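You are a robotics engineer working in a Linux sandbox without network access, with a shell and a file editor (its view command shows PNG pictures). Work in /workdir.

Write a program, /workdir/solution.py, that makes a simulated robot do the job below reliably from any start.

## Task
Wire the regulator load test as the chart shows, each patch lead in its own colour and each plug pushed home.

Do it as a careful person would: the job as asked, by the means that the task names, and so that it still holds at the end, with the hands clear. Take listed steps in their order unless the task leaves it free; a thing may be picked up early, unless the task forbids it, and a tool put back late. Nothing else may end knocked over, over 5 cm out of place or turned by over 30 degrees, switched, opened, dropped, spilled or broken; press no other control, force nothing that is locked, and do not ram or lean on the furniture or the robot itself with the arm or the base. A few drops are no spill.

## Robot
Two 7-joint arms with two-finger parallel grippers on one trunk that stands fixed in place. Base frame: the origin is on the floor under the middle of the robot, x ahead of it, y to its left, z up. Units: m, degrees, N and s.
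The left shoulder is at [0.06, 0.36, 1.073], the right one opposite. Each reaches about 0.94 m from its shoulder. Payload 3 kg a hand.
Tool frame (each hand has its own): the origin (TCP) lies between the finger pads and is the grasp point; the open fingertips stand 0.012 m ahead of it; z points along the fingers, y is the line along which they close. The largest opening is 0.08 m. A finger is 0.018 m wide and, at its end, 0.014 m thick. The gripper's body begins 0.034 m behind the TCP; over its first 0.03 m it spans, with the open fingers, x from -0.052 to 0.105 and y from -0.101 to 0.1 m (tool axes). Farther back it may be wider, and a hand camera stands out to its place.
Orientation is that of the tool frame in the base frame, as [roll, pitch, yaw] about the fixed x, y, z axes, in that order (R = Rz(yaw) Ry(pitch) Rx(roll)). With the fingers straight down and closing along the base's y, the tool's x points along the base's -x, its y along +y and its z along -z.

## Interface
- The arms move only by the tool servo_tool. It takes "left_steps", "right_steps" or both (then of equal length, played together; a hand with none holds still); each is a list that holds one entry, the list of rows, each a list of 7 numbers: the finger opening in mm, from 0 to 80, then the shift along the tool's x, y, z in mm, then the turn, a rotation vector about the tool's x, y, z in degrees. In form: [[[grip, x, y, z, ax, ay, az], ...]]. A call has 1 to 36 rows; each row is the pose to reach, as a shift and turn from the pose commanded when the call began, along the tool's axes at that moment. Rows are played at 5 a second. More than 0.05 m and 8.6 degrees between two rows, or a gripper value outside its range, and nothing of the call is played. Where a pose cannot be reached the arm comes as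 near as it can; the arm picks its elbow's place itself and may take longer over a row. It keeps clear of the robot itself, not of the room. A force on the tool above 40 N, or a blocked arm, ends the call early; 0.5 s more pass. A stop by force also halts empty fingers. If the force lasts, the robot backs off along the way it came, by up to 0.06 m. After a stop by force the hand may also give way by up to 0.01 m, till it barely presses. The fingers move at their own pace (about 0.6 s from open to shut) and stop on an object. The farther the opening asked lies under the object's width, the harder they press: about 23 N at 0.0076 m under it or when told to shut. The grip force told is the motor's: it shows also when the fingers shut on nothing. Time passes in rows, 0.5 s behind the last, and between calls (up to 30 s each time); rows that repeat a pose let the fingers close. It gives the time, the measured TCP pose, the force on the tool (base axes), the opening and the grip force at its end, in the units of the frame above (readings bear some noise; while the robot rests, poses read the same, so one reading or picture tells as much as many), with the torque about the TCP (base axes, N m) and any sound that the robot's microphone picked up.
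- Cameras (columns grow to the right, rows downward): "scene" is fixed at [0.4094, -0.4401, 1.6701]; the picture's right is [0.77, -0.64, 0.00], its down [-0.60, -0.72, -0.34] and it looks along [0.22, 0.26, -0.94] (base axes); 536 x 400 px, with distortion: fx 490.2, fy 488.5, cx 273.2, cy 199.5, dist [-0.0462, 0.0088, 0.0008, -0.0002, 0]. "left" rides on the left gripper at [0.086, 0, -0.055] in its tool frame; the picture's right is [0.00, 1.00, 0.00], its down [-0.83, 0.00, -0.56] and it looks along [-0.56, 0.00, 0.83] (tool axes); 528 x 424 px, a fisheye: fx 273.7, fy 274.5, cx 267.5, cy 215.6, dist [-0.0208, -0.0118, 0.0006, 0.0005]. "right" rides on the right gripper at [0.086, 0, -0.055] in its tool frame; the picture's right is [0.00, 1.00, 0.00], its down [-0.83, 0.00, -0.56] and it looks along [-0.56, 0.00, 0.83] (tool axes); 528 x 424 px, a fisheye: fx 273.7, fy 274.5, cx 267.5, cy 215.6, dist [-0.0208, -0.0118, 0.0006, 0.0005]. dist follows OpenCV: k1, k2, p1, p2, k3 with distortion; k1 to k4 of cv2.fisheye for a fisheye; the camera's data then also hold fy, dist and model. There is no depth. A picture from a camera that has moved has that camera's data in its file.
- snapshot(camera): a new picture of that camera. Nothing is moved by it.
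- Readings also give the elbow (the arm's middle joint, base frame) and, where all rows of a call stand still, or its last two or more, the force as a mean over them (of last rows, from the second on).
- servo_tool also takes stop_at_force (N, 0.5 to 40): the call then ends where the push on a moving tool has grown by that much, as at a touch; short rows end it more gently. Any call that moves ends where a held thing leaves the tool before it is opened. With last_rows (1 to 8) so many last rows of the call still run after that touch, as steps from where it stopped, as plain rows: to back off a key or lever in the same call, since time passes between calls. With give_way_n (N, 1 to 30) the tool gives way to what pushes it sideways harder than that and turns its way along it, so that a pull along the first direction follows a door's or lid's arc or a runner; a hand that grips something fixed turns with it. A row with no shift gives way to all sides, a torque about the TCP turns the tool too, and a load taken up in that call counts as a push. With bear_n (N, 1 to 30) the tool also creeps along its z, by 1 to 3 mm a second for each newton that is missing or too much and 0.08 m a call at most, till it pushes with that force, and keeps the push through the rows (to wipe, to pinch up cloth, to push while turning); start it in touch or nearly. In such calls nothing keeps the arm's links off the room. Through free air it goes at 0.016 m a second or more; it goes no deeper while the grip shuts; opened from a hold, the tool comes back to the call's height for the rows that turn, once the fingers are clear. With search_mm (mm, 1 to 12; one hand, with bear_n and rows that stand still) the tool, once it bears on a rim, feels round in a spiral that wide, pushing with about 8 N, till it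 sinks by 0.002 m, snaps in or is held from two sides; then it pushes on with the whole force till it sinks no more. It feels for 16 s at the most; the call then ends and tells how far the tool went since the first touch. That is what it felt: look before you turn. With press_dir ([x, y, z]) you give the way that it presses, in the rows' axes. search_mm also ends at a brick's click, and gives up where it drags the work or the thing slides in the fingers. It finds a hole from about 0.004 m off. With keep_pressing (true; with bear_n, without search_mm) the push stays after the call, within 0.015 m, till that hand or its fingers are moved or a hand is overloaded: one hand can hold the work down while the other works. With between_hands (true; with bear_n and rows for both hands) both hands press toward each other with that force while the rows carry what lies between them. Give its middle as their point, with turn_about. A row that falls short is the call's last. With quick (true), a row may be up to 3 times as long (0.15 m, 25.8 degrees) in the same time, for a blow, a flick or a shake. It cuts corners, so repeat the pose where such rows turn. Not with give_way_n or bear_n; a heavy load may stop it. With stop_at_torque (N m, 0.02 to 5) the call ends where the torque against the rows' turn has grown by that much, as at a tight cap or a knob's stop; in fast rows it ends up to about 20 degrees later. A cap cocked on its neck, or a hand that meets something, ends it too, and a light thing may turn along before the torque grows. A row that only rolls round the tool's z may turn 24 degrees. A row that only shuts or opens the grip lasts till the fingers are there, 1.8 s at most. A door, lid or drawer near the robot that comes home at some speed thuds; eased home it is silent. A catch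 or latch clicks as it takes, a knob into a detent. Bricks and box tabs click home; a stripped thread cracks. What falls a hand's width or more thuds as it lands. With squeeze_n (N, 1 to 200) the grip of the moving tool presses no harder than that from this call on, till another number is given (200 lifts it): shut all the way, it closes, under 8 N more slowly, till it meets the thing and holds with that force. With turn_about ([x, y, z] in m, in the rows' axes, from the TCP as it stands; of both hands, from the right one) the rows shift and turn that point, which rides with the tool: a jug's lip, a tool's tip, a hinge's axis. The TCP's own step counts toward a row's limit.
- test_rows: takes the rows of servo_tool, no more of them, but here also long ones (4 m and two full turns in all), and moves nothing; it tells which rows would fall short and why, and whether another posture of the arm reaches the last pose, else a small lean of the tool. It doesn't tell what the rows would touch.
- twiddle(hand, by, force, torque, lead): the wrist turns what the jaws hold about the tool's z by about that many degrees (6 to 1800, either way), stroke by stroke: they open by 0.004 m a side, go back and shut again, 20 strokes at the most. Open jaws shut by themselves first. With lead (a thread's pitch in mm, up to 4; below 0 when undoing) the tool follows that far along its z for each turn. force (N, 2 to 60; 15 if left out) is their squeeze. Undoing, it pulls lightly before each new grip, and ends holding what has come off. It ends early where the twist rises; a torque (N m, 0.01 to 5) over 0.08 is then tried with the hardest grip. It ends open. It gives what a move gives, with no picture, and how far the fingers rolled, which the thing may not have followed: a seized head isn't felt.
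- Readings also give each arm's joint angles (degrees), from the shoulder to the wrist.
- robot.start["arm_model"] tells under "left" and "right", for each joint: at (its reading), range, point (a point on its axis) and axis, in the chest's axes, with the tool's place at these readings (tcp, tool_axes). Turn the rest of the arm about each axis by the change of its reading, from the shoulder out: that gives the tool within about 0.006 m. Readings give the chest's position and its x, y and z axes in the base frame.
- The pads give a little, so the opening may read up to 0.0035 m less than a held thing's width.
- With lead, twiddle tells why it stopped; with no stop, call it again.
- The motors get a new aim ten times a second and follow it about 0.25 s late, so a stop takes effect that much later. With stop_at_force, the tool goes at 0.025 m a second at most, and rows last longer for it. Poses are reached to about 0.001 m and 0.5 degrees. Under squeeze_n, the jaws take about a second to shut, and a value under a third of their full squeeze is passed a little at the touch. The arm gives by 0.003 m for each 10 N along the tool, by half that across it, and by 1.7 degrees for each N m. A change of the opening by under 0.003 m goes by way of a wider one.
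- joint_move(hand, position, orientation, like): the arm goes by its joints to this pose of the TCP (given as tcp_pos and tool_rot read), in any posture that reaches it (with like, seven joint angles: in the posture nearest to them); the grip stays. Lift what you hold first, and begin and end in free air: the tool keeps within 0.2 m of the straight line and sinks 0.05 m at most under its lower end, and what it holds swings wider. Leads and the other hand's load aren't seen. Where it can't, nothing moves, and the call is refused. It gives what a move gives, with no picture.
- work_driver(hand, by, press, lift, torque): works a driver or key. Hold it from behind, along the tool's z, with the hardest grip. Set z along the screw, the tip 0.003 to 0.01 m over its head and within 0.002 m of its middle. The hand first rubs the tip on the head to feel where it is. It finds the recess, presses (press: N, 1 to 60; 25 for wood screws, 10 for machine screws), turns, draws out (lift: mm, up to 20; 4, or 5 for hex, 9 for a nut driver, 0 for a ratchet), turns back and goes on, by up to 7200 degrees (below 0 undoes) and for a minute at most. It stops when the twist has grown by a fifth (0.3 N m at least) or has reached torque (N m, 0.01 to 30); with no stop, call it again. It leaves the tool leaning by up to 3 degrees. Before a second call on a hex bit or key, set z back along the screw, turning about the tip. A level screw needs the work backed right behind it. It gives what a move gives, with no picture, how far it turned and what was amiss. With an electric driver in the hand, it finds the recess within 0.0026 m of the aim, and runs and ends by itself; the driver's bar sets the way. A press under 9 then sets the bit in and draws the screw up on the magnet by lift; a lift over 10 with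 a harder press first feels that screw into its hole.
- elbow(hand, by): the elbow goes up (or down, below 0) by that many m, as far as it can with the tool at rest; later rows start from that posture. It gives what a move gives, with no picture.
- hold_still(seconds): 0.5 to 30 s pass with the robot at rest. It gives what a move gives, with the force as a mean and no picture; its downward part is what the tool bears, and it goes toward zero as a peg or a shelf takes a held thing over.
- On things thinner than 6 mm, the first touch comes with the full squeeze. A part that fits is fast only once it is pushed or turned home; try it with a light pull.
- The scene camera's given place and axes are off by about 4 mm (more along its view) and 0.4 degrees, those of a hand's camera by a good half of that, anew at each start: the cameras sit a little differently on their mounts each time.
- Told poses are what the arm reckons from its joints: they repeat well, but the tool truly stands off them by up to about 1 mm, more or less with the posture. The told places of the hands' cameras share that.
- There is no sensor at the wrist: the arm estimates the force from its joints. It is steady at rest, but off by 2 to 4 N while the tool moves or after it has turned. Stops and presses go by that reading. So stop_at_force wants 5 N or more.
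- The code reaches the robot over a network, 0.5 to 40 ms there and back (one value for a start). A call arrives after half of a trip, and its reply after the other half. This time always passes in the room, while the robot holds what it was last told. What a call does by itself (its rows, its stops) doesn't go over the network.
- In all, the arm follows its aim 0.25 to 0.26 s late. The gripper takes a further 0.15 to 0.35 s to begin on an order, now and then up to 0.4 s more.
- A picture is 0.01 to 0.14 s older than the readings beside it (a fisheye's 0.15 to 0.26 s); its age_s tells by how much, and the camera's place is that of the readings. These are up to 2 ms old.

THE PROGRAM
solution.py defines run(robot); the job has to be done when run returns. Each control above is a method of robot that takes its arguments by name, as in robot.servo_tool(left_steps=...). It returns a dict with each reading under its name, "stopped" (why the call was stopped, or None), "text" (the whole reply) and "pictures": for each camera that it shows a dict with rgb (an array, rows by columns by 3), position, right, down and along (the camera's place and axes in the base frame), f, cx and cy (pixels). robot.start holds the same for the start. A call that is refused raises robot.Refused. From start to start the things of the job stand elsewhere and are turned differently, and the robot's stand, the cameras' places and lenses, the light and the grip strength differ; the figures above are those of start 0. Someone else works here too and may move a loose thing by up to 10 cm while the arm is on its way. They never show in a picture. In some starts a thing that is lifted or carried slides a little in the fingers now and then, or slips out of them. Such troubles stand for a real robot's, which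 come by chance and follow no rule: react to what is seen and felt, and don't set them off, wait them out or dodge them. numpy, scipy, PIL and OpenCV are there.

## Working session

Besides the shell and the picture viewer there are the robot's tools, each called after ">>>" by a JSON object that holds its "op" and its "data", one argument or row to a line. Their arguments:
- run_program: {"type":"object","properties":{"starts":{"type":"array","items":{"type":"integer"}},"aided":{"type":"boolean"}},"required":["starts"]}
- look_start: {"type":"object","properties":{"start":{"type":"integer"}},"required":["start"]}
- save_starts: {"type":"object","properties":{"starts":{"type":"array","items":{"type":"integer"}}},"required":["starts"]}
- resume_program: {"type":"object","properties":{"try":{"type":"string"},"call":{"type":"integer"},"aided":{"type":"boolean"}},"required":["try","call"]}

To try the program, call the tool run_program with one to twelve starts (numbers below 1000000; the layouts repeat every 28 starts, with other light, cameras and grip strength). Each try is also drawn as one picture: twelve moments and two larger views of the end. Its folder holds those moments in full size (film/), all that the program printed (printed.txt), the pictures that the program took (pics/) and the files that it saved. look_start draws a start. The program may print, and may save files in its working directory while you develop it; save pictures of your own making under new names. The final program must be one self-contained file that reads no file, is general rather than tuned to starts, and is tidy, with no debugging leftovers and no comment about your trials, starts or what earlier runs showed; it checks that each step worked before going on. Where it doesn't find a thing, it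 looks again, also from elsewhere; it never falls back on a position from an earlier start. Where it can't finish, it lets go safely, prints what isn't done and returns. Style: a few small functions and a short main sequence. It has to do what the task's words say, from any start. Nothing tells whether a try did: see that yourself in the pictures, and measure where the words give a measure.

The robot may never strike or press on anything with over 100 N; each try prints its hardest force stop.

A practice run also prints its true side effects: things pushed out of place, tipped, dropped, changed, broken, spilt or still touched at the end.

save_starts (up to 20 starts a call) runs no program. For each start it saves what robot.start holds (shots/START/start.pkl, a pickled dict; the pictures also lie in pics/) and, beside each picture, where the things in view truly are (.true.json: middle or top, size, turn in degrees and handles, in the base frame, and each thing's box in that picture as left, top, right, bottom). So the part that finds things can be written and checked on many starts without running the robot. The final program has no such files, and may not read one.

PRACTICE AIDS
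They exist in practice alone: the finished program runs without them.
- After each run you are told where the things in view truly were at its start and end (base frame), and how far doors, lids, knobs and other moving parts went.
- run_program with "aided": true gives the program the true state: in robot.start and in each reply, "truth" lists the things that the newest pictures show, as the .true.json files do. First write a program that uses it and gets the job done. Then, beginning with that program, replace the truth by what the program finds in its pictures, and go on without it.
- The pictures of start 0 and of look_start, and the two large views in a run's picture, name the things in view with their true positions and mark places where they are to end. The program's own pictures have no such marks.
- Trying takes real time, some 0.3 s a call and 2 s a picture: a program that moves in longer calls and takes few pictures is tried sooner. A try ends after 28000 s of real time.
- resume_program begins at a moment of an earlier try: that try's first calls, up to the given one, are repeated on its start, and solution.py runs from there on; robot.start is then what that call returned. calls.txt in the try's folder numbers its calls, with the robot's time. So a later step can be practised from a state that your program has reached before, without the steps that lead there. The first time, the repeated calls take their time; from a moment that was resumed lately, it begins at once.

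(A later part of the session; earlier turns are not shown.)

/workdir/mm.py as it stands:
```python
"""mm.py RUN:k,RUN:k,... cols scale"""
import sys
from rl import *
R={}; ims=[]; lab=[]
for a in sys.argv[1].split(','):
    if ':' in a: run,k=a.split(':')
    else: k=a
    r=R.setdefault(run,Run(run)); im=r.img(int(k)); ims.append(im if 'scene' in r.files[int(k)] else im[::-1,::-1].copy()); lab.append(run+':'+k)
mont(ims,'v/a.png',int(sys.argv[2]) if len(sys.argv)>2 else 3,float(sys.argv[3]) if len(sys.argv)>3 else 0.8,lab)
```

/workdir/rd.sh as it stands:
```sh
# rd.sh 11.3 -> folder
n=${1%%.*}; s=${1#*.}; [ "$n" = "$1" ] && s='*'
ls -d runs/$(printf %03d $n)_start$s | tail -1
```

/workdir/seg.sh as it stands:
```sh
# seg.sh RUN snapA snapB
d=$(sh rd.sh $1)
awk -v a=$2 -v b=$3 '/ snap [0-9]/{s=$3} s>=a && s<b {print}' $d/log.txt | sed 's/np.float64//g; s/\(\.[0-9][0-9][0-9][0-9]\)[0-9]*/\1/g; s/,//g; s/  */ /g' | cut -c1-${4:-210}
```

>>> {"op": "run_program", "data": {
  "starts": [168,170,172,174,175,177,178,183,185,186,187,194],
  "aided": true
}}

```text
start 168: the program ran to its end; ended at 999 s after 649 calls; force stops 0; side effects: none; picture: runs/042_start168/film.png
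truly, at the start (base frame, m): yellow patch lead middle [0.675, -0.072, 0.767]; yellow patch plug middle [0.636, -0.048, 0.756], turned -93.0 degrees; yellow patch plug middle [0.634, -0.092, 0.756], turned -92.0 degrees; green patch lead middle [0.593, -0.174, 0.753]; green patch plug middle [0.497, -0.157, 0.756], turned -86.0 degrees; green patch plug middle [0.5, -0.201, 0.756], turned -86.0 degrees; black patch lead middle [0.655, -0.264, 0.757]; black patch plug middle [0.571, -0.237, 0.756], turned -65.0 degrees; black patch plug middle [0.589, -0.277, 0.756], turned -65.0 degrees; red patch lead middle [0.584, -0.413, 0.753]; red patch plug middle [0.512, -0.347, 0.756], turned -119.0 degrees; red patch plug middle [0.491, -0.386, 0.756], turned -119.0 degrees; blue patch lead middle [0.668, -0.459, 0.759]; blue patch plug middle [0.595, -0.471, 0.756], turned -60.0 degrees; blue patch plug middle [0.617, -0.509, 0.756], turned -60.0 degrees; logic analyser middle [0.59, 0.13, 0.758], turned 7.0 degrees
truly, at the end (base frame, m): yellow patch lead middle [0.709, -0.167, 0.835]; yellow patch plug middle [0.714, -0.11, 0.799], turned -179.0 degrees; yellow patch plug middle [0.714, -0.271, 0.799], turned -91.0 degrees; green patch lead middle [0.706, -0.395, 0.82]; green patch plug middle [0.714, -0.391, 0.799], turned -88.0 degrees; green patch plug middle [0.714, -0.45, 0.799], turned 137.0 degrees; black patch lead middle [0.749, -0.292, 0.854]; black patch plug middle [0.714, -0.212, 0.799], turned -90.0 degrees; black patch plug middle [0.714, -0.311, 0.799], turned -89.0 degrees; red patch lead middle [0.711, -0.147, 0.815]; red patch plug middle [0.714, -0.07, 0.799], turned 134.0 degrees; red patch plug middle [0.714, -0.172, 0.799], turned -91.0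 degrees; blue patch lead middle [0.736, -0.43, 0.856]; blue patch plug middle [0.714, -0.351, 0.799], turned -90.0 degrees; blue patch plug middle [0.714, -0.49, 0.799], turned -135.0 degrees; brown kit box left front ear middle [0.531, 0.441, 0.751], turned to -0.0 degrees (shut 90.0, open 0.0)
truly, parts that move: brown kit box left front ear turns from 90 (shut) to 0 (open) degrees: -0 at the start, -0 to -0 on the way, -0 at the end
SUM z [] 10
SUM cpu 68 calls 649 pics 74 bla+ bla+ red+ red+ yel+ yel+ gre+ gre+ blu+ blu+

start 170: the program ran to its end; ended at 1080 s after 741 calls; force stops 0; side effects: none; picture: runs/042_start170/film.png
truly, at the start (base frame, m): yellow patch lead middle [0.605, -0.115, 0.753]; yellow patch plug middle [0.545, -0.139, 0.756], turned -91.0 degrees; yellow patch plug middle [0.544, -0.183, 0.756], turned -91.0 degrees; green patch lead middle [0.573, -0.209, 0.755]; green patch plug middle [0.543, -0.233, 0.756], turned -86.0 degrees; green patch plug middle [0.546, -0.277, 0.756], turned -86.0 degrees; black patch lead middle [0.547, -0.288, 0.753]; black patch plug middle [0.457, -0.269, 0.756], turned -99.0 degrees; black patch plug middle [0.45, -0.313, 0.756], turned -99.0 degrees; red patch lead middle [0.543, -0.389, 0.753]; red patch plug middle [0.449, -0.364, 0.756], turned -92.0 degrees; red patch plug middle [0.448, -0.408, 0.756], turned -92.0 degrees; blue patch lead middle [0.572, -0.476, 0.753]; blue patch plug middle [0.483, -0.516, 0.756], turned -53.0 degrees; blue patch plug middle [0.51, -0.551, 0.756], turned -53.0 degrees; logic analyser middle [0.54, 0.13, 0.758], turned 7.0 degrees
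truly, at the end (base frame, m): yellow patch lead middle [0.653, -0.177, 0.822]; yellow patch plug middle [0.664, -0.11, 0.799], turned -45.0 degrees; yellow patch plug middle [0.664, -0.271, 0.799], turned 91.0 degrees; green patch lead middle [0.676, -0.374, 0.84]; green patch plug middle [0.664, -0.391, 0.799], turned -90.0 degrees; green patch plug middle [0.664, -0.45, 0.799], turned -89.0 degrees; black patch lead middle [0.713, -0.251, 0.841]; black patch plug middle [0.664, -0.212, 0.799], turned -135.0 degrees; black patch plug middle [0.664, -0.311, 0.799], turned -91.0 degrees; red patch lead middle [0.705, -0.122, 0.822]; red patch plug middle [0.664, -0.07, 0.799], turned 135.0 degrees; red patch plug middle [0.664, -0.172, 0.799], turned -90.0 degrees; blue patch lead middle [0.673, -0.439, 0.844]; blue patch plug middle [0.664, -0.351, 0.799], turned -90.0 degrees; blue patch plug middle [0.664, -0.49, 0.799], turned -63.0 degrees; brown kit box left front ear middle [0.481, 0.441, 0.751], turned to -0.0 degrees (shut 90.0, open 0.0)
truly, parts that move: brown kit box left front ear turns from 90 (shut) to 0 (open) degrees: -0 at the start, -0 to -0 on the way, -0 at the end
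SUM z [] 10
SUM cpu 80 calls 741 pics 83 bla+ bla+ red+ red+ yel- yel+ yel+ gre+ gre- gre+ blu+ blu+

start 172: the program ran to its end; ended at 1151 s after 761 calls; force stops 1, the hardest at 40 N; side effects: none; picture: runs/042_start172/film.png
truly, at the start (base frame, m): yellow patch lead middle [0.669, 0.024, 0.753]; yellow patch plug middle [0.58, 0.063, 0.756], turned -102.0 degrees; yellow patch plug middle [0.572, 0.02, 0.756], turned -100.0 degrees; green patch lead middle [0.63, -0.034, 0.753]; green patch plug middle [0.533, -0.029, 0.756], turned -79.0 degrees; green patch plug middle [0.541, -0.072, 0.756], turned -79.0 degrees; black patch lead middle [0.721, -0.18, 0.759]; black patch plug middle [0.652, -0.185, 0.756], turned -74.0 degrees; black patch plug middle [0.665, -0.227, 0.756], turned -74.0 degrees; red patch lead middle [0.62, -0.194, 0.753]; red patch plug middle [0.524, -0.209, 0.756], turned -68.0 degrees; red patch plug middle [0.541, -0.25, 0.756], turned -68.0 degrees; blue patch lead middle [0.775, -0.463, 0.753]; blue patch plug middle [0.681, -0.439, 0.756], turned -91.0 degrees; blue patch plug middle [0.68, -0.483, 0.756], turned -91.0 degrees; logic analyser middle [0.64, 0.23, 0.758], turned 7.0 degrees
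truly, at the end (base frame, m): yellow patch lead middle [0.77, -0.102, 0.822]; yellow patch plug middle [0.764, -0.01, 0.799], turned 180.0 degrees; yellow patch plug middle [0.764, -0.171, 0.799], turned -90.0 degrees; green patch lead middle [0.815, -0.329, 0.842]; green patch plug middle [0.764, -0.291, 0.799], turned -89.0 degrees; green patch plug middle [0.764, -0.35, 0.799], turned -46.0 degrees; black patch lead middle [0.796, -0.164, 0.853]; black patch plug middle [0.764, -0.112, 0.799], turned -90.0 degrees; black patch plug middle [0.764, -0.211, 0.8], turned -45.0 degrees; red patch lead middle [0.762, -0.043, 0.813]; red patch plug middle [0.764, 0.03, 0.799], turned 91.0 degrees; red patch plug middle [0.764, -0.072, 0.799], turned -90.0 degrees; blue patch lead middle [0.809, -0.316, 0.847]; blue patch plug middle [0.764, -0.251, 0.799], turned -90.0 degrees; blue patch plug middle [0.764, -0.39, 0.799], turned 0.0 degrees; brown kit box inner wall middle [0.537, 0.43, 0.751], turned to 0.0 degrees (shut 90.0, open 0.0)
truly, parts that move: brown kit box inner wall turns from 90 (shut) to 0 (open) degrees: 0 at the start, 0 to 0 on the way, 0 at the end
SUM z [0.8] 10
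SUM cpu 79 calls 761 pics 80 bla+ bla+ red+ red+ yel+ yel+ gre+ gre- gre- gre- gre+ blu+ blu+

start 174: the program ran to its end; ended at 917 s after 624 calls; force stops 0; side effects: none; picture: runs/042_start174/film.png
truly, at the start (base frame, m): yellow patch lead middle [0.626, 0.058, 0.753]; yellow patch plug middle [0.533, 0.03, 0.756], turned -60.0 degrees; yellow patch plug middle [0.554, -0.008, 0.756], turned -60.0 degrees; green patch lead middle [0.526, -0.071, 0.753]; green patch plug middle [0.429, -0.061, 0.756], turned -83.0 degrees; green patch plug middle [0.434, -0.104, 0.756], turned -83.0 degrees; black patch lead middle [0.607, -0.233, 0.753]; black patch plug middle [0.537, -0.219, 0.756], turned -89.0 degrees; black patch plug middle [0.537, -0.263, 0.756], turned -89.0 degrees; red patch lead middle [0.583, -0.329, 0.753]; red patch plug middle [0.491, -0.311, 0.756], turned -86.0 degrees; red patch plug middle [0.494, -0.355, 0.756], turned -86.0 degrees; blue patch lead middle [0.604, -0.506, 0.753]; blue patch plug middle [0.52, -0.458, 0.756], turned -107.0 degrees; blue patch plug middle [0.507, -0.5, 0.756], turned -107.0 degrees; logic analyser middle [0.54, 0.18, 0.758], turned 7.0 degrees
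truly, at the end (base frame, m): yellow patch lead middle [0.679, -0.144, 0.83]; yellow patch plug middle [0.664, -0.06, 0.799], turned -135.0 degrees; yellow patch plug middle [0.664, -0.221, 0.799], turned -89.0 degrees; green patch lead middle [0.715, -0.38, 0.85]; green patch plug middle [0.664, -0.341, 0.799], turned -92.0 degrees; green patch plug middle [0.664, -0.4, 0.799], turned -79.0 degrees; black patch lead middle [0.665, -0.228, 0.81]; black patch plug middle [0.664, -0.162, 0.799], turned 135.0 degrees; black patch plug middle [0.664, -0.261, 0.799], turned -90.0 degrees; red patch lead middle [0.713, -0.072, 0.853]; red patch plug middle [0.664, -0.02, 0.799], turned -90.0 degrees; red patch plug middle [0.664, -0.122, 0.799], turned -45.0 degrees; blue patch lead middle [0.707, -0.367, 0.853]; blue patch plug middle [0.664, -0.301, 0.799], turned -90.0 degrees; blue patch plug middle [0.664, -0.44, 0.799], turned 1.0 degrees; brown kit box left front ear middle [0.481, 0.491, 0.751], turned to -0.0 degrees (shut 90.0, open 0.0)
truly, parts that move: brown kit box left front ear turns from 90 (shut) to 0 (open) degrees: -0 at the start, -0 to -0 on the way, -0 at the end
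SUM z [] 10
SUM cpu 71 calls 624 pics 74 bla+ bla+ red+ red+ yel+ yel+ gre+ gre+ blu+ blu+

start 175: the program ran to its end; ended at 994 s after 640 calls; force stops 0; side effects: none; picture: runs/042_start175/film.png
truly, at the start (base frame, m): yellow patch lead middle [0.579, -0.007, 0.753]; yellow patch plug middle [0.482, -0.007, 0.756], turned -77.0 degrees; yellow patch plug middle [0.492, -0.05, 0.756], turned -77.0 degrees; green patch lead middle [0.653, -0.144, 0.754]; green patch plug middle [0.588, -0.115, 0.756], turned -108.0 degrees; green patch plug middle [0.574, -0.156, 0.756], turned -108.0 degrees; black patch lead middle [0.635, -0.236, 0.753]; black patch plug middle [0.547, -0.207, 0.756], turned -90.0 degrees; black patch plug middle [0.547, -0.251, 0.756], turned -90.0 degrees; red patch lead middle [0.597, -0.34, 0.753]; red patch plug middle [0.507, -0.302, 0.756], turned -100.0 degrees; red patch plug middle [0.5, -0.346, 0.756], turned -100.0 degrees; blue patch lead middle [0.696, -0.543, 0.753]; blue patch plug middle [0.635, -0.467, 0.756], turned -128.0 degrees; blue patch plug middle [0.608, -0.501, 0.756], turned -128.0 degrees; logic analyser middle [0.59, 0.18, 0.758], turned 7.0 degrees
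truly, at the end (base frame, m): yellow patch lead middle [0.706, -0.162, 0.826]; yellow patch plug middle [0.714, -0.06, 0.799], turned 90.0 degrees; yellow patch plug middle [0.714, -0.221, 0.799], turned -90.0 degrees; green patch lead middle [0.742, -0.346, 0.852]; green patch plug middle [0.714, -0.341, 0.799], turned -45.0 degrees; green patch plug middle [0.714, -0.4, 0.799], turned -90.0 degrees; black patch lead middle [0.758, -0.213, 0.849]; black patch plug middle [0.714, -0.162, 0.799], turned -135.0 degrees; black patch plug middle [0.714, -0.261, 0.799], turned -90.0 degrees; red patch lead middle [0.762, -0.08, 0.842]; red patch plug middle [0.714, -0.02, 0.799], turned -180.0 degrees; red patch plug middle [0.714, -0.122, 0.799], turned -91.0 degrees; blue patch lead middle [0.753, -0.372, 0.867]; blue patch plug middle [0.714, -0.301, 0.799], turned -91.0 degrees; blue patch plug middle [0.714, -0.44, 0.799], turned -47.0 degrees; brown kit box left front ear middle [0.531, 0.491, 0.751], turned to -0.0 degrees (shut 90.0, open 0.0)
truly, parts that move: brown kit box left front ear turns from 90 (shut) to 0 (open) degrees: -0 at the start, -0 to -0 on the way, -0 at the end
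SUM z [] 10
SUM cpu 74 calls 640 pics 75 bla+ bla+ red+ red+ yel+ yel+ gre+ gre+ blu+ blu+

start 177: the program ran to its end; ended at 1134 s after 760 calls; force stops 0; side effects: none; picture: runs/042_start177/film.png
truly, at the start (base frame, m): yellow patch lead middle [0.702, 0.121, 0.753]; yellow patch plug middle [0.61, 0.087, 0.756], turned -57.0 degrees; yellow patch plug middle [0.635, 0.051, 0.756], turned -57.0 degrees; green patch lead middle [0.704, -0.079, 0.753]; green patch plug middle [0.635, -0.039, 0.756], turned -99.0 degrees; green patch plug middle [0.628, -0.082, 0.756], turned -99.0 degrees; black patch lead middle [0.673, -0.175, 0.753]; black patch plug middle [0.586, -0.131, 0.756], turned -104.0 degrees; black patch plug middle [0.575, -0.174, 0.756], turned -104.0 degrees; red patch lead middle [0.668, -0.257, 0.753]; red patch plug middle [0.571, -0.249, 0.756], turned -81.0 degrees; red patch plug middle [0.577, -0.293, 0.756], turned -81.0 degrees; blue patch lead middle [0.714, -0.382, 0.754]; blue patch plug middle [0.654, -0.402, 0.756], turned -68.0 degrees; blue patch plug middle [0.671, -0.442, 0.756], turned -68.0 degrees; logic analyser middle [0.64, 0.23, 0.758], turned 7.0 degrees
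truly, at the end (base frame, m): yellow patch lead middle [0.778, -0.108, 0.853]; yellow patch plug middle [0.764, -0.01, 0.799], turned -135.0 degrees; yellow patch plug middle [0.764, -0.171, 0.8], turned -90.0 degrees; green patch lead middle [0.768, -0.357, 0.818]; green patch plug middle [0.764, -0.291, 0.799], turned 91.0 degrees; green patch plug middle [0.764, -0.35, 0.799], turned -90.0 degrees; black patch lead middle [0.813, -0.16, 0.856]; black patch plug middle [0.764, -0.112, 0.799], turned -135.0 degrees; black patch plug middle [0.764, -0.211, 0.799], turned -90.0 degrees; red patch lead middle [0.808, -0.015, 0.862]; red patch plug middle [0.764, 0.03, 0.799], turned -90.0 degrees; red patch plug middle [0.764, -0.072, 0.799], turned -90.0 degrees; blue patch lead middle [0.781, -0.306, 0.818]; blue patch plug middle [0.764, -0.251, 0.799], turned -76.0 degrees; blue patch plug middle [0.764, -0.39, 0.799], turned 46.0 degrees; brown kit box inner wall middle [0.537, 0.43, 0.751], turned to 0.0 degrees (shut 90.0, open 0.0)
truly, parts that move: brown kit box inner wall turns from 90 (shut) to 0 (open) degrees: 0 at the start, 0 to 0 on the way, 0 at the end
SUM z [0.8] 10
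SUM cpu 79 calls 760 pics 85 bla+ bla+ red+ red- red+ yel+ yel+ gre+ gre- gre+ blu+ blu+

start 178: the program ran to its end; ended at 1084 s after 728 calls; force stops 0; side effects: none; picture: runs/042_start178/film.png
truly, at the start (base frame, m): yellow patch lead middle [0.646, -0.041, 0.753]; yellow patch plug middle [0.568, 0.018, 0.756], turned -114.0 degrees; yellow patch plug middle [0.55, -0.023, 0.756], turned -114.0 degrees; green patch lead middle [0.693, -0.142, 0.755]; green patch plug middle [0.629, -0.068, 0.756], turned -113.0 degrees; green patch plug middle [0.612, -0.107, 0.756], turned -114.0 degrees; black patch lead middle [0.702, -0.184, 0.754]; black patch plug middle [0.636, -0.16, 0.756], turned -102.0 degrees; black patch plug middle [0.627, -0.203, 0.756], turned -102.0 degrees; red patch lead middle [0.699, -0.29, 0.753]; red patch plug middle [0.632, -0.274, 0.756], turned -109.0 degrees; red patch plug middle [0.618, -0.315, 0.756], turned -109.0 degrees; blue patch lead middle [0.692, -0.465, 0.774]; blue patch plug middle [0.682, -0.445, 0.756], turned -127.0 degrees; blue patch plug middle [0.655, -0.48, 0.756], turned -127.0 degrees; logic analyser middle [0.64, 0.23, 0.758], turned 7.0 degrees
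truly, at the end (base frame, m): yellow patch lead middle [0.76, -0.109, 0.844]; yellow patch plug middle [0.764, -0.01, 0.799], turned 0.0 degrees; yellow patch plug middle [0.764, -0.171, 0.799], turned -89.0 degrees; green patch lead middle [0.811, -0.334, 0.837]; green patch plug middle [0.764, -0.291, 0.8], turned -179.0 degrees; green patch plug middle [0.764, -0.35, 0.799], turned -87.0 degrees; black patch lead middle [0.787, -0.142, 0.859]; black patch plug middle [0.764, -0.112, 0.799], turned -90.0 degrees; black patch plug middle [0.764, -0.211, 0.799], turned -90.0 degrees; red patch lead middle [0.776, 0.011, 0.863]; red patch plug middle [0.764, 0.03, 0.799], turned -64.0 degrees; red patch plug middle [0.764, -0.072, 0.799], turned -90.0 degrees; blue patch lead middle [0.746, -0.325, 0.816]; blue patch plug middle [0.764, -0.251, 0.799], turned 180.0 degrees; blue patch plug middle [0.764, -0.39, 0.799], turned -87.0 degrees; brown kit box inner wall middle [0.537, 0.43, 0.751], turned to 0.0 degrees (shut 90.0, open 0.0)
truly, parts that move: brown kit box inner wall turns from 90 (shut) to 0 (open) degrees: 0 at the start, 0 to 0 on the way, 0 at the end
SUM z [0.8] 10
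SUM cpu 90 calls 728 pics 86 bla+ bla+ red+ red+ yel+ yel+ gre- gre+ gre+ blu- blu- blu+ blu+

start 183: the program ran to its end; ended at 1883 s after 1304 calls; force stops 0; side effects: none; picture: runs/042_start183/film.png
truly, at the start (base frame, m): yellow patch lead middle [0.702, 0.048, 0.756]; yellow patch plug middle [0.623, 0.1, 0.756], turned -80.0 degrees; yellow patch plug middle [0.63, 0.057, 0.756], turned -80.0 degrees; green patch lead middle [0.69, -0.086, 0.753]; green patch plug middle [0.606, -0.054, 0.756], turned -95.0 degrees; green patch plug middle [0.602, -0.098, 0.756], turned -95.0 degrees; black patch lead middle [0.696, -0.191, 0.753]; black patch plug middle [0.614, -0.187, 0.756], turned -86.0 degrees; black patch plug middle [0.617, -0.231, 0.756], turned -86.0 degrees; red patch lead middle [0.7, -0.291, 0.761]; red patch plug middle [0.659, -0.264, 0.756], turned -96.0 degrees; red patch plug middle [0.654, -0.307, 0.756], turned -96.0 degrees; blue patch lead middle [0.678, -0.372, 0.753]; blue patch plug middle [0.587, -0.405, 0.756], turned -57.0 degrees; blue patch plug middle [0.611, -0.442, 0.756], turned -57.0 degrees; logic analyser middle [0.64, 0.23, 0.758], turned 7.0 degrees
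truly, at the end (base frame, m): yellow patch lead middle [0.761, -0.106, 0.819]; yellow patch plug middle [0.764, -0.01, 0.799], turned 44.0 degrees; yellow patch plug middle [0.764, -0.171, 0.799], turned -90.0 degrees; green patch lead middle [0.772, -0.295, 0.82]; green patch plug middle [0.764, -0.291, 0.799], turned -90.0 degrees; green patch plug middle [0.764, -0.35, 0.799], turned 94.0 degrees; black patch lead middle [0.795, -0.143, 0.842]; black patch plug middle [0.764, -0.112, 0.799], turned -44.0 degrees; black patch plug middle [0.764, -0.211, 0.799], turned -88.0 degrees; red patch lead middle [0.777, 0.003, 0.826]; red patch plug middle [0.764, 0.03, 0.799], turned 90.0 degrees; red patch plug middle [0.764, -0.072, 0.799], turned -87.0 degrees; blue patch lead middle [0.8, -0.324, 0.869]; blue patch plug middle [0.764, -0.251, 0.799], turned -90.0 degrees; blue patch plug middle [0.764, -0.39, 0.799], turned -89.0 degrees; brown kit box inner wall middle [0.537, 0.43, 0.751], turned to 0.0 degrees (shut 90.0, open 0.0)
truly, parts that move: brown kit box inner wall turns from 90 (shut) to 0 (open) degrees: 0 at the start, 0 to 0 on the way, 0 at the end
  c /= stddev[:, None]
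  c /= stddev[None, :]
SUM z [] 10
SUM cpu 132 calls 1304 pics 147 bla+ bla- bla+ red+ red- red- red+ yel- yel- yel- yel- yel- yel- yel- gre+ gre+ blu+ blu+ yel- yel- yel+ yel+

start 185: the program ran to its end; ended at 880 s after 604 calls; force stops 0; side effects: none; picture: runs/042_start185/film.png
truly, at the start (base frame, m): yellow patch lead middle [0.68, 0.016, 0.753]; yellow patch plug middle [0.621, 0.093, 0.756], turned -130.0 degrees; yellow patch plug middle [0.593, 0.059, 0.756], turned -130.0 degrees; green patch lead middle [0.649, -0.062, 0.753]; green patch plug middle [0.555, -0.038, 0.756], turned -91.0 degrees; green patch plug middle [0.554, -0.082, 0.756], turned -91.0 degrees; black patch lead middle [0.678, -0.172, 0.753]; black patch plug middle [0.582, -0.153, 0.756], turned -80.0 degrees; black patch plug middle [0.59, -0.196, 0.756], turned -80.0 degrees; red patch lead middle [0.723, -0.235, 0.776]; red patch plug middle [0.643, -0.273, 0.756], turned -57.0 degrees; red patch plug middle [0.667, -0.31, 0.756], turned -57.0 degrees; blue patch lead middle [0.652, -0.317, 0.753]; blue patch plug middle [0.562, -0.355, 0.756], turned -54.0 degrees; blue patch plug middle [0.589, -0.391, 0.756], turned -54.0 degrees; logic analyser middle [0.64, 0.23, 0.758], turned 7.0 degrees
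truly, at the end (base frame, m): yellow patch lead middle [0.774, -0.093, 0.842]; yellow patch plug middle [0.764, -0.01, 0.799], turned -174.0 degrees; yellow patch plug middle [0.764, -0.171, 0.799], turned -90.0 degrees; green patch lead middle [0.777, -0.298, 0.822]; green patch plug middle [0.764, -0.291, 0.799], turned -90.0 degrees; green patch plug middle [0.764, -0.35, 0.799], turned 90.0 degrees; black patch lead middle [0.807, -0.172, 0.826]; black patch plug middle [0.764, -0.112, 0.799], turned -179.0 degrees; black patch plug middle [0.764, -0.211, 0.8], turned -90.0 degrees; red patch lead middle [0.812, -0.021, 0.852]; red patch plug middle [0.764, 0.03, 0.799], turned -91.0 degrees; red patch plug middle [0.764, -0.072, 0.799], turned -45.0 degrees; blue patch lead middle [0.771, -0.336, 0.844]; blue patch plug middle [0.764, -0.251, 0.799], turned -90.0 degrees; blue patch plug middle [0.764, -0.39, 0.799], turned -1.0 degrees; brown kit box inner wall middle [0.537, 0.43, 0.751], turned to 0.0 degrees (shut 90.0, open 0.0)
truly, parts that move: brown kit box inner wall turns from 90 (shut) to 0 (open) degrees: 0 at the start, 0 to 0 on the way, 0 at the end
SUM z [0.8] 10
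SUM cpu 71 calls 604 pics 74 bla+ bla+ red+ red+ yel+ yel+ gre+ gre+ blu+ blu+

start 186: the program ran to its end; ended at 1010 s after 672 calls; force stops 0; side effects: none; picture: runs/042_start186/film.png
truly, at the start (base frame, m): yellow patch lead middle [0.701, -0.022, 0.757]; yellow patch plug middle [0.673, 0.02, 0.756], turned -122.0 degrees; yellow patch plug middle [0.649, -0.017, 0.756], turned -122.0 degrees; green patch lead middle [0.659, -0.1, 0.753]; green patch plug middle [0.574, -0.053, 0.756], turned -106.0 degrees; green patch plug middle [0.562, -0.095, 0.756], turned -106.0 degrees; black patch lead middle [0.691, -0.203, 0.753]; black patch plug middle [0.618, -0.138, 0.756], turned -99.0 degrees; black patch plug middle [0.611, -0.181, 0.756], turned -99.0 degrees; red patch lead middle [0.659, -0.31, 0.753]; red patch plug middle [0.575, -0.26, 0.756], turned -108.0 degrees; red patch plug middle [0.562, -0.302, 0.756], turned -108.0 degrees; blue patch lead middle [0.692, -0.396, 0.753]; blue patch plug middle [0.602, -0.387, 0.756], turned -82.0 degrees; blue patch plug middle [0.609, -0.43, 0.756], turned -82.0 degrees; logic analyser middle [0.64, 0.23, 0.758], turned 7.0 degrees
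truly, at the end (base frame, m): yellow patch lead middle [0.773, -0.084, 0.839]; yellow patch plug middle [0.764, -0.01, 0.799], turned -92.0 degrees; yellow patch plug middle [0.764, -0.171, 0.799], turned -90.0 degrees; green patch lead middle [0.762, -0.317, 0.824]; green patch plug middle [0.764, -0.291, 0.799], turned -91.0 degrees; green patch plug middle [0.764, -0.35, 0.799], turned 90.0 degrees; black patch lead middle [0.75, -0.182, 0.812]; black patch plug middle [0.764, -0.112, 0.799], turned 132.0 degrees; black patch plug middle [0.764, -0.211, 0.799], turned -90.0 degrees; red patch lead middle [0.762, -0.048, 0.814]; red patch plug middle [0.764, 0.03, 0.799], turned 90.0 degrees; red patch plug middle [0.764, -0.072, 0.799], turned -90.0 degrees; blue patch lead middle [0.77, -0.319, 0.83]; blue patch plug middle [0.764, -0.251, 0.799], turned -89.0 degrees; blue patch plug middle [0.764, -0.39, 0.799], turned -45.0 degrees; brown kit box inner wall middle [0.537, 0.43, 0.751], turned to 0.0 degrees (shut 90.0, open 0.0)
truly, parts that move: brown kit box inner wall turns from 90 (shut) to 0 (open) degrees: 0 at the start, 0 to 0 on the way, 0 at the end
SUM z [] 10
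SUM cpu 73 calls 672 pics 78 bla+ bla- bla+ red+ red+ yel+ yel+ gre+ gre+ blu+ blu+

start 187: the program ran to its end; ended at 1038 s after 707 calls; force stops 2, the hardest at 40 N; side effects: none; picture: runs/042_start187/film.png
truly, at the start (base frame, m): yellow patch lead middle [0.674, 0.06, 0.753]; yellow patch plug middle [0.585, 0.021, 0.756], turned -53.0 degrees; yellow patch plug middle [0.611, -0.014, 0.756], turned -53.0 degrees; green patch lead middle [0.715, -0.087, 0.759]; green patch plug middle [0.668, -0.092, 0.756], turned -112.0 degrees; green patch plug middle [0.651, -0.133, 0.756], turned -112.0 degrees; black patch lead middle [0.628, -0.15, 0.753]; black patch plug middle [0.533, -0.12, 0.756], turned -74.0 degrees; black patch plug middle [0.545, -0.162, 0.756], turned -74.0 degrees; red patch lead middle [0.626, -0.255, 0.753]; red patch plug middle [0.531, -0.235, 0.756], turned -89.0 degrees; red patch plug middle [0.532, -0.279, 0.756], turned -89.0 degrees; blue patch lead middle [0.703, -0.48, 0.753]; blue patch plug middle [0.617, -0.434, 0.756], turned -106.0 degrees; blue patch plug middle [0.606, -0.476, 0.756], turned -106.0 degrees; logic analyser middle [0.64, 0.23, 0.758], turned 7.0 degrees
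truly, at the end (base frame, m): yellow patch lead middle [0.752, -0.108, 0.822]; yellow patch plug middle [0.764, -0.01, 0.8], turned 90.0 degrees; yellow patch plug middle [0.764, -0.171, 0.799], turned -90.0 degrees; green patch lead middle [0.786, -0.281, 0.833]; green patch plug middle [0.764, -0.291, 0.799], turned -46.0 degrees; green patch plug middle [0.764, -0.35, 0.799], turned -89.0 degrees; black patch lead middle [0.757, -0.181, 0.81]; black patch plug middle [0.764, -0.112, 0.799], turned 90.0 degrees; black patch plug middle [0.764, -0.211, 0.799], turned -89.0 degrees; red patch lead middle [0.768, -0.046, 0.817]; red patch plug middle [0.764, 0.03, 0.799], turned 90.0 degrees; red patch plug middle [0.764, -0.072, 0.799], turned -90.0 degrees; blue patch lead middle [0.792, -0.314, 0.832]; blue patch plug middle [0.764, -0.251, 0.799], turned -91.0 degrees; blue patch plug middle [0.764, -0.39, 0.799], turned 0.0 degrees; brown kit box inner wall middle [0.537, 0.43, 0.751], turned to 0.0 degrees (shut 90.0, open 0.0)
truly, parts that move: brown kit box inner wall turns from 90 (shut) to 0 (open) degrees: 0 at the start, 0 to 0 on the way, 0 at the end
SUM z [0.8] 10
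SUM cpu 79 calls 707 pics 79 bla+ bla+ red+ red+ yel+ yel+ gre+ gre- gre+ blu+ blu+

start 194: the program ran to its end; ended at 1008 s after 654 calls; force stops 1, the hardest at 40 N; side effects: none; picture: runs/042_start194/film.png
truly, at the start (base frame, m): yellow patch lead middle [0.664, -0.043, 0.759]; yellow patch plug middle [0.626, -0.024, 0.756], turned -91.0 degrees; yellow patch plug middle [0.625, -0.068, 0.756], turned -91.0 degrees; green patch lead middle [0.64, -0.186, 0.753]; green patch plug middle [0.55, -0.189, 0.756], turned -58.0 degrees; green patch plug middle [0.573, -0.226, 0.756], turned -58.0 degrees; black patch lead middle [0.566, -0.248, 0.753]; black patch plug middle [0.473, -0.213, 0.756], turned -76.0 degrees; black patch plug middle [0.484, -0.255, 0.756], turned -76.0 degrees; red patch lead middle [0.654, -0.384, 0.758]; red patch plug middle [0.618, -0.344, 0.756], turned -113.0 degrees; red patch plug middle [0.601, -0.385, 0.756], turned -113.0 degrees; blue patch lead middle [0.685, -0.582, 0.753]; blue patch plug middle [0.613, -0.516, 0.756], turned -119.0 degrees; blue patch plug middle [0.591, -0.554, 0.756], turned -119.0 degrees; logic analyser middle [0.59, 0.13, 0.758], turned 7.0 degrees
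truly, at the end (base frame, m): yellow patch lead middle [0.723, -0.209, 0.843]; yellow patch plug middle [0.714, -0.11, 0.799], turned -91.0 degrees; yellow patch plug middle [0.714, -0.271, 0.799], turned -88.0 degrees; green patch lead middle [0.75, -0.442, 0.852]; green patch plug middle [0.714, -0.391, 0.799], turned -90.0 degrees; green patch plug middle [0.714, -0.45, 0.799], turned -134.0 degrees; black patch lead middle [0.727, -0.28, 0.822]; black patch plug middle [0.714, -0.212, 0.799], turned -134.0 degrees; black patch plug middle [0.714, -0.311, 0.799], turned -90.0 degrees; red patch lead middle [0.752, -0.123, 0.864]; red patch plug middle [0.714, -0.07, 0.799], turned -90.0 degrees; red patch plug middle [0.714, -0.172, 0.799], turned -90.0 degrees; blue patch lead middle [0.754, -0.426, 0.844]; blue patch plug middle [0.714, -0.351, 0.799], turned -89.0 degrees; blue patch plug middle [0.714, -0.49, 0.799], turned 1.0 degrees; brown kit box left front ear middle [0.531, 0.441, 0.751], turned to -0.0 degrees (shut 90.0, open 0.0)
truly, parts that move: brown kit box left front ear turns from 90 (shut) to 0 (open) degrees: -0 at the start, -0 to -0 on the way, -0 at the end
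SUM z [] 10
SUM cpu 74 calls 654 pics 76 bla+ bla+ red+ red+ yel+ yel- yel+ gre+ gre+ blu+ blu+
```

```bash
cd /workdir; W=420 python3 at.py 42.183 all; python3 at.py 42.170,42.172,42.177,42.178,42.186,42.187,42.194; grep -h calib runs/042*/log.txt | cut -c1-100
```

```text
--- 42.183
0 + [0-21] bla R(-147,-7,756;4,0)(-144,-51,756;3,-2) G0.0/g22/l42/t50 C.74 e(-1,1,0;p0/0) G-0.7/g22/l40/t50 H.63(-1.2)/.56(-1.7) e(0,1,1;p90/86) pk-0.8,5.4 str-3.1 push8:15.0:19S bla:.78/-/0.0
1 - [22-23] bla R(-40,179,772;-156,47) rake
2 + [24-31] bla R R(-89,51,760;-29,17) G0.2/g22/l53/t20 C.63 e(0,0,0;p18/16) G-0.4/g22/l52/t20 lay H.70(-0.1)/.63(-0.0) e(0,2,0;p90/90) pk6.0 push9:15.7:19S bla:.8/-/-0.2
3 + [32-37] red R(-100,-86,756;-10,-3)(-106,-127,756;-8,-2) G0.4/g22/l62/t30 C.78 e(0,0,0;p0/0) G-0.3/g22/l60/t30 lay H.59(0.8)/.53(0.8) e(1,1,1;p90/85) pk-0.7,0.8 sea9.4 str-3.3 push7:15.5:18S red:.72/-/0.0
4 - [38-48] red R R R(7,140,803;82,79) G0.6/g24/l40/t-30 C.68 e(-1,1,0;p79/79) G0.6/g25/l33/t-30 lay BLOCKED:set_on_table>go>go_straight BLOCKED:get_clear>go>go_straight CAUGHT[-0.14,0.11,0.92,-10.0] BLOCKED:get_clear>go>go_straight CAUGHT[-0.08,0.11,0.83,10.0] BLOCKED:get_clear>go>go_straight CAUGHT[-0.14,0.11,0.92,-10.0] BLOCKED:get_clear>go>go_straight CAUGHT[-0.14,0.11,0.92,-10.0] BLOCKED:get_clear>go>go_straight CAU
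5 - [49-52] red R R(-58,170,763;-152,22) rake
6 + [53-58] red R(-108,157,759;-91,11) G0.5/g22/l69/t10 C.73 e(-1,-1,0;p8/8) G-0.0/g22/l72/t10 lay H.48(-1.0)/.52(-14.2) e(2,1,-1;p88/72) pk1.4,1.5,1.6,2.0,1.8,2.2,2.0,2.1,5.1 str-14.2 push9:17.4:18S red:.7/-/0.0
7 - [59-62] yel R(-147,258,756;-11,1)(-139,282,756;3,5) G2.3/g22/l69/t20 C.76 e(0,0,0;p0/0) G1.6/g22/l70/t20
8 - [63-66] yel R(-147,258,756;-11,0)(-140,282,756;2,2) G4.0/g22/l120/t-30 C.69 e(0,0,0;p0/0) G3.6/g18/l120/t-30
9 - [67-70] yel R(-147,258,757;-12,-1)(-139,282,756;1,1) G2.5/g27/l91/t0 C.76 e(0,0,0;p0/0) G2.6/g27/l100/t-10
10 - [71-74] yel R(-147,258,757;-12,-2)(-139,282,756;1,2) G2.5/g22/l72/t20 C.75 e(0,0,0;p0/0) G2.1/g22/l70/t20
11 - [75-78] yel R(-147,258,757;-12,-2)(-139,283,757;1,1) G2.8/g27/l92/t0 C.75 e(0,1,0;p0/0) G3.5/g27/l100/t-10
12 - [79-78] yel 
13 - [79-82] yel R(-147,258,756;-11,2)(-138,284,756;1,1) G3.3/g18/l108/t-20 C.74 e(0,0,0;p0/0) G2.9/g22/l120/t-30
14 + [83-88] gre R(-158,126,757;-9,-3)(-157,80,757;-8,-3) G0.2/g22/l53/t40 C.78 e(0,1,0;p0/0) G-0.5/g22/l50/t40 lay H.57(0.3)/.52(-5.0) e(1,1,1;p88/88) pk2.0,6.6 push10:15.3:22S gre:.69/-/1.2
15 + [89-94] gre R(-170,-56,756;-33,0) G0.0/g22/l40/t50 C.78 e(0,1,0;p0/1) G-0.7/g22/l40/t50 H.5(-0.4)/.43(4.0) e(0,0,1;p90/90) pk4.7 sea10.9 push8:15.3:20S gre:.66/-/1.4
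16 + [95-100] blu R(-151,-261,756;33,0)(-175,-224,756;33,1) G0.0/g22/l39/t50 C.79 e(-1,1,0;p4/0) G-0.6/g22/l36/t50 lay H.57(-1.8)/.50(0.3) e(0,0,0;p90/90) pk6.7 push9:15.8:19S blu:.72/-/0.8
17 + [101-106] blu R(-151,-134,758;-12,8) G0.0/g22/l42/t40 C.78 e(0,0,0;p11/9) G-0.6/g22/l39/t40 lay H.52(-2.5)/.46(-3.6) e(1,1,1;p90/90) pk6.1 push8:14.7:19S blu:.67/-/0.6
18 - [107-110] yel R(-147,258,756;-21,2)(-140,287,757;-12,3) G0.5/g22/l67/t20 C.76 e(-1,1,0;p0/0) G0.1/g22/l80/t10
19 - [111-123] yel R(-147,257,757;-21,2)(-140,287,758;-12,-1) G1.4/g18/l101/t-10 C.76 e(-1,0,0;p0/0) G0.7/g18/l100/t-10 lay H.57(1.2)/.56(2.2) e(0,0,1;p79/80) pk4.1 sea5.1 str-5.3 push12:14.5:21S yel:.66/-/3.6 POP H.60(4.4)/.59(-0.2) e(0,1,0;p90/89) pk-3.9,-3.9,-2.0 sea10.2 push7:14.1:19S push6:8.5:20S yel:.7/-/3.0 POP H.62(-0.1)/.62(2.3) e(-1,1,1;p90/90) pk6.8 push8:15.1:18S yel:.67/-/2.4 POP H.60(-0.4)/.60(2.7) e(-1,1,0
20 + [124-129] yel R(-138,63,757;80,0)(-199,124,757;63,-2) G0.2/g22/l50/t40 C.78 e(-2,2,0;p0/0) G-0.5/g22/l50/t40 lay H.58(-0.4)/.52(-5.4) e(0,1,0;p89/87) pk1.1,1.2,-0.3 sea9.4 push9:15.7:21S yel:.72/-/0.4
21 + [130-136] yel R(-146,62,759;-95,10) G0.0/g22/l40/t40 C.78 e(-1,-1,2;p-4/-1) G-0.4/g22/l54/t40 lay H.58(1.6)/.52(-2.5) e(1,1,1;p90/90) pk4.9 sea10.6 push9:13.5:22 push8:13.6:21 H.61(0.3)/.60(2.1) e(-1,1,1;p90/90) pk7.3 push8:16.0:19S yel:.67/-/0.6
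22 - [137-146] end bla:.77/-/-0.2 bla:.82/-/-0.2 red:.62/-/-0.4 red:.6/-/2.6 red:.63/-/3.2 POP H.51(0.4)/.52(3.5) e(-5,2,1;p86/88) pk-1.1,-1.2,6.7 push7:13.6:17S push6:12.1:20S red:.63/-/-0.6 yel:.63/-/-1.0 yel:.64/-/0.0 gre:.63/-/1.8 gre:.68/-/1.8 blu:.73/-/0.4 blu:.65/-/0.2
--- 42.170
4 - [33-37] yel R(-116,141,756;-2,-1)(-114,104,756;-9,1) G5.4/g65/l92/t0 C.76 e(2,0,0;p0/0) G4.4/g65/l90/t0 lay H.36(-18.9)/.43(-17.1) e(2,-1,2;p90/89) lay
8 - [56-57] gre R(-56,-107,756;-59,1) rake
12 - [76-82] end bla:.74/-/-0.4 bla:.79/-/0.0 red:.64/-/-0.4 red:.68/-/0.2 yel:.54/-/-0.8 yel:.67/-/0.0 gre:.67/-/2.0 gre:.64/-/1.4 blu:.71/-/0.6 blu:.64/-/0.4
--- 42.172
7 - [49-50] gre R(-37,-37,760;-91,17) rake STOP#483:the_force_on_the_tool_passe
8 - [51-52] gre R(-38,-40,758;-87,13) rake
9 - [53-54] gre R(-41,-51,759;-84,7) rake
13 - [73-79] end bla:.76/-/-0.8 bla:.8/-/0.2 red:.66/-/-1.0 red:.65/-/-0.6 yel:.61/-/-0.8 yel:.7/-/0.0 gre:.7/-/1.6 gre:.69/-/1.4 blu:.73/-/0.4 blu:.65/-/0.0
--- 42.177
3 - [25-28] red R(-123,268,759;-33,15) G0.8/g18/l45/t30 C.76 e(3,-2,-1;p16/17) G-0.4/g22/l44/t30
8 - [55-56] gre R(-51,-62,757;-88,3) rake
12 - [75-84] end bla:.76/-/-0.6 bla:.78/-/-0.8 red:.62/-/-0.4 red:.68/-/-0.6 yel:.58/-/-1.0 yel:.67/-/0.2 gre:.63/-/1.6 gre:.66/-/1.4 blu:.66/-/2.8 blu:.6/-/3.0 POP H.49(-0.3)/.48(1.6) e(2,-1,0;p90/90) pk1.8,0.3 push8:15.7:18S blu:.65/-/0.4 blu:.63/-/0.0
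--- 42.178
6 - [43-46] gre R(-159,78,756;-72,1)(-138,97,756;-64,1) G3.3/g34/l89/t0 C.75 e(2,-2,0;p0/0) G2.6/g34/l90/t0
9 - [59-62] blu R(-106,-302,756;-37,1) G6.4/g61/l98/t-10 C.68 e(2,-3,0;p0/0) G5.3/g61/l90/t0
10 - [63-66] blu R(-76,-263,756;-48,1)(-89,-293,757;-70,2) G1.1/g18/l89/t0 C.72 e(1,-2,0;p0/0) G0.5/g18/l90/t0
13 - [79-85] end bla:.79/-/0.0 bla:.81/-/-0.4 red:.64/-/-0.2 red:.71/-/-0.4 yel:.58/-/-0.4 yel:.65/-/0.2 gre:.58/-/2.0 gre:.63/-/1.2 blu:.72/-/0.6 blu:.66/-/0.2
--- 42.186
1 - [13-14] bla R(-48,-71,757;-64,-8) rake
11 - [71-77] end bla:.79/-/0.0 bla:.76/-/-0.4 red:.63/-/-0.6 red:.69/-/-0.2 yel:.56/-/-0.6 yel:.67/-/0.4 gre:.6/-/1.8 gre:.59/-/-0.8 blu:.71/-/0.2 blu:.65/-/0.0
--- 42.187
1 + [13-18] bla R(-146,60,756;-66,1) G0.1/g22/l49/t40 C.75 e(-1,1,0;p0/0) G-0.5/g22/l50/t40 lay STOP#107:the_force_on_the_tool_passe H.52(-7.4)/.58(-16.5) e(1,2,-1;p83/82) pk0.8,5.1 str-6.2 push9:16.7:18S bla:.78/-/0.0
7 - [50-53] gre R(-62,-56,756;-81,2) G4.6/g65/l96/t-10 C.78 e(-1,1,0;p0/0) G3.4/g65/l90/t0 STOP#505:the_force_on_the_tool_passe
11 - [72-78] end bla:.72/-/0.2 bla:.81/-/-0.4 red:.64/-/-0.4 red:.59/-/-0.2 yel:.55/-/2.0 yel:.64/-/0.6 gre:.65/-/1.6 gre:.69/-/1.2 blu:.73/-/0.2 blu:.66/-/-0.2
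--- 42.194
1 + [13-18] bla R(-56,-165,756;145,-1) G1.5/g18/l71/t20 C.63 e(-2,-1,0;p0/0) G0.6/g18/l60/t30 lay STOP#103:the_force_on_the_tool_passe H.59(5.3)/.53(2.9) e(1,-1,0;p89/88) pk0.1,6.4 str-3.1 push8:16.2:19S bla:.76/-/-0.6
5 - [37-38] yel R(-36,14,773;53,42) rake
11 - [69-75] end bla:.77/-/-0.4 bla:.77/-/-0.4 red:.64/-/-0.6 red:.66/-/-0.4 yel:.59/-/-0.8 yel:.56/-/-0.2 gre:.64/-/2.0 gre:.65/-/1.4 blu:.7/-/0.2 blu:.64/-/0.0
calib 17 [0.5, 2.8, -0.0, -4.1, -0.7, -0.3, -1.2, 1.7, 4.5, 0.5] 0.31 [ 0.71548447 -0.27817653]
calib 17 [1.8, 0.5, 0.1, -4.2, 0.3, 0.6, 2.4, -3.3, 2.3, -0.5] 0.4 [ 0.66577593 -0.28054916]
calib 16 [-1.1, 3.1, -0.0, -4.8, 0.3, -2.4, 1.2, -2.3, 2.4, -2.9] 0.48 [ 0.76492572 -0.18192965]
calib 14 [3.1, 1.6, 0.1, -5.5, -0.4, -0.0, 0.7, -1.4, 1.4, -1.9] 0.31 [ 0.66412285 -0.22836034]
calib 15 [2.4, 1.8, 0.2, -4.9, 2.3, 0.9, 1.7, -0.5, 0.7, -0.9] 0.53 [ 0.71442619 -0.22823462]
calib 16 [8.3, 3.8, -0.2, -5.2, 1.9, 3.0, -0.2, -3.2, 4.2, -0.7] 0.49 [ 0.76526443 -0.18124479]
calib 17 [1.7, 0.3, 0.0, -4.9, 0.9, 0.3, 1.5, -2.3, 0.1, 4.3] 0.35 [ 0.76466485 -0.18166626]
calib 17 [2.9, -3.3, 0.2, -4.7, -1.5, -1.6, -0.1, -6.3, -5.4, 2.6] 0.49 [ 0.76292197 -0.17929119]
calib 17 [0.5, 3.4, 0.1, -5.0, 0.6, -0.9, -1.7, 2.5, 2.9, 0.9] 0.4 [ 0.76346636 -0.18155187]
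calib 11 [13.4, 4.1, -0.0, -20.1, 2.3, 1.9, -0.1, -0.5, -0.5, -1.2] 0.45 [ 0.76444588 -0.18087505]
calib 17 [-0.1, 0.6, -0.2, 0.1, 0.2, -0.7, 0.1, 0.5, 2.2, -1.6] 0.3 [ 0.7629108  -0.17838919]
calib 17 [6.4, -0.1, -0.2, -4.8, -2.2, 0.2, -3.3, -3.6, 2.1, 0.4] 0.55 [ 0.71243872 -0.28110545]
```

```bash
cd /workdir && sh seg.sh 42.183 62 63 175 | sed 's/q \[[^]]*\]//' | head -16; sh seg.sh 42.183 66 67 175 | sed 's/q \[[^]]*\]//' | head -12;  sh seg.sh 42.183 70 71 175 | sed 's/q \[[^]]*\]//' | head -12; python3 mm.py 42.183:0,1,3,62,66,70,40,43,44 3 0.9
```

```text
 #460 snap 62
 close yellow 0.76 [0.6157 0.079 0.7565] [-10.8 0.3]
 TRUE far yellow err [-0.5 0. 0.1] pitch 1.5 true 0 yaw -10.7 true -11
 TRUE close yellow err [-0. 0.4 0. ] pitch 0.0 true 0 yaw -10.8 true -11
 grasp cost 1.67 [0.6124 0.0797 0.7675] gap 22 lean 70 tilt 20
 #461 t678 servo [0.6127 0.0796 0.7835] [179.9 -19.9 169.2] F [1.5 -1.2 0.8] gap 0.0223  {'stop_at_force': 12} 
 #462 t680 servo [0.6128 0.0802 0.7773] [179.8 -19.9 169.2] F [-1.4 0.3 -0.1] gap 0.0223  {'stop_at_force': 8} stopped in row 5 (right hand): the force 
 #463 t682 servo [0.6126 0.0802 0.7773] [179.7 -19.9 169.3] F [0.0 -1.4 0.2] gap 0.0223  {'stop_at_force': 14} stopped in row 8 (right hand): the force 
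 #464 t686 servo [0.6128 0.0804 0.8393] [-179.5 -20.1 169.1] F [-0.9 -0.3 -1.1] gap 0.0223  {'stop_at_force': 10} 
 #465 t688 servo [0.6177 0.0811 0.8803] [179.3 -5.1 175.0] F [2.1 -0.3 0.0] gap 0.0223  {'stop_at_force': 10} 
 #466 t690 servo [0.6221 0.0801 0.9203] [179.8 10.0 179.8] F [0.5 0.2 -0.6] gap 0.0223  {'stop_at_force': 10} 
 #467 t692 servo [0.6222 0.0801 0.9201] [-179.7 10.1 179.9] F [1.3 -0.2 -0.5] gap 0.0196  
== yellow ['IN -' 'METER A' 'SUPPLY +' 'SUPPLY -'] False
 #468 t694 joint [0.632 0.1308 0.9401] [179.9 -4.9 -179.7] F [-0.3 0.1 -1.1] gap 0.0196  
 #469 t695 servo [0.6321 0.1309 0.9403] [179.9 -4.9 -179.7] F [-0.2 0.2 -0.7] gap 0.0796  
 #470 t696 hold_ [0.6321 0.1309 0.9403] [179.9 -4.9 -179.7] F [-0.4 0.2 -0.6] gap 0.0796  {'seconds': 0.6} 
 #484 snap 66
 close yellow 0.69 [0.6161 0.0786 0.7558] [-11.8 1. ]
 TRUE far yellow err [-0.7 -0. 0.1] pitch 0.5 true 0 yaw -11.4 true -11
 TRUE close yellow err [-0.3 0.1 0. ] pitch 0.0 true 0 yaw -11.8 true -11
 grasp cost 3.63 [0.6063 0.0806 0.7675] gap 18 lean 120 tilt -30
 #485 t716 servo [0.6063 0.08 0.784] [179.7 30.2 168.4] F [0.0 1.1 -1.7] gap 0.0176  {'stop_at_force': 12} 
 #486 t718 servo [0.606 0.0808 0.7767] [179.7 30.2 167.9] F [-1.8 0.9 2.1] gap 0.0176  {'stop_at_force': 8} stopped in row 4 (right hand): the force
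 #487 t720 servo [0.6065 0.0815 0.7766] [179.9 29.7 168.4] F [-0.7 0.3 0.2] gap 0.0176  {'stop_at_force': 14} stopped in row 10 (right hand): the fo
 #488 t724 servo [0.6068 0.0817 0.8396] [179.9 29.7 168.4] F [0.7 -1.4 1.8] gap 0.0176  {'stop_at_force': 10} 
 #489 t726 servo [0.6069 0.0817 0.8397] [179.9 29.7 168.4] F [0.2 -1.4 1.8] gap 0.0196  
== yellow ['IN -' 'METER A' 'SUPPLY +' 'SUPPLY -'] False
 #490 t727 joint [0.6199 0.1068 0.8902] [-174.3 13.7 173.8] F [-0.3 -0.6 0.6] gap 0.0196  
 #505 snap 70
 close yellow 0.76 [0.6158 0.0789 0.7561] [-11.7 1.2]
 TRUE far yellow err [-0.5 0. 0.8] pitch -1.1 true 0 yaw -11.5 true -11
 TRUE close yellow err [-0. 0.3 0. ] pitch 0.0 true 0 yaw -11.7 true -11
 grasp cost 2.69 [0.6087 0.0785 0.7657] gap 27 lean 100 tilt -10
 #506 t752 servo [0.6091 0.0788 0.781] [-179.9 10.0 -176.5] F [-0.9 0.8 -1.4] gap 0.027  {'stop_at_force': 12} 
 #507 t753 servo [0.6086 0.0791 0.7742] [-179.9 10.0 -176.5] F [0.2 -0.2 1.7] gap 0.027  {'stop_at_force': 8} stopped in row 5 (right hand): the force 
 #508 t755 servo [0.6092 0.0784 0.7743] [179.4 10.2 -176.4] F [1.0 -0.2 1.3] gap 0.027  {'stop_at_force': 14} stopped in row 9 (right hand): the force 
 #509 t760 servo [0.6094 0.0785 0.8391] [-179.9 9.9 -176.8] F [0.4 -1.2 0.4] gap 0.027  {'stop_at_force': 10} 
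 #510 t761 servo [0.6094 0.0781 0.8389] [-179.9 9.9 -176.8] F [0.6 -0.8 0.8] gap 0.02  
== yellow ['IN -' 'METER A' 'SUPPLY +' 'SUPPLY -'] False
 #511 t762 joint [0.6205 0.1045 0.8891] [-179.3 3.1 -178.8] F [-0.8 1.0 -0.8] gap 0.02  
```

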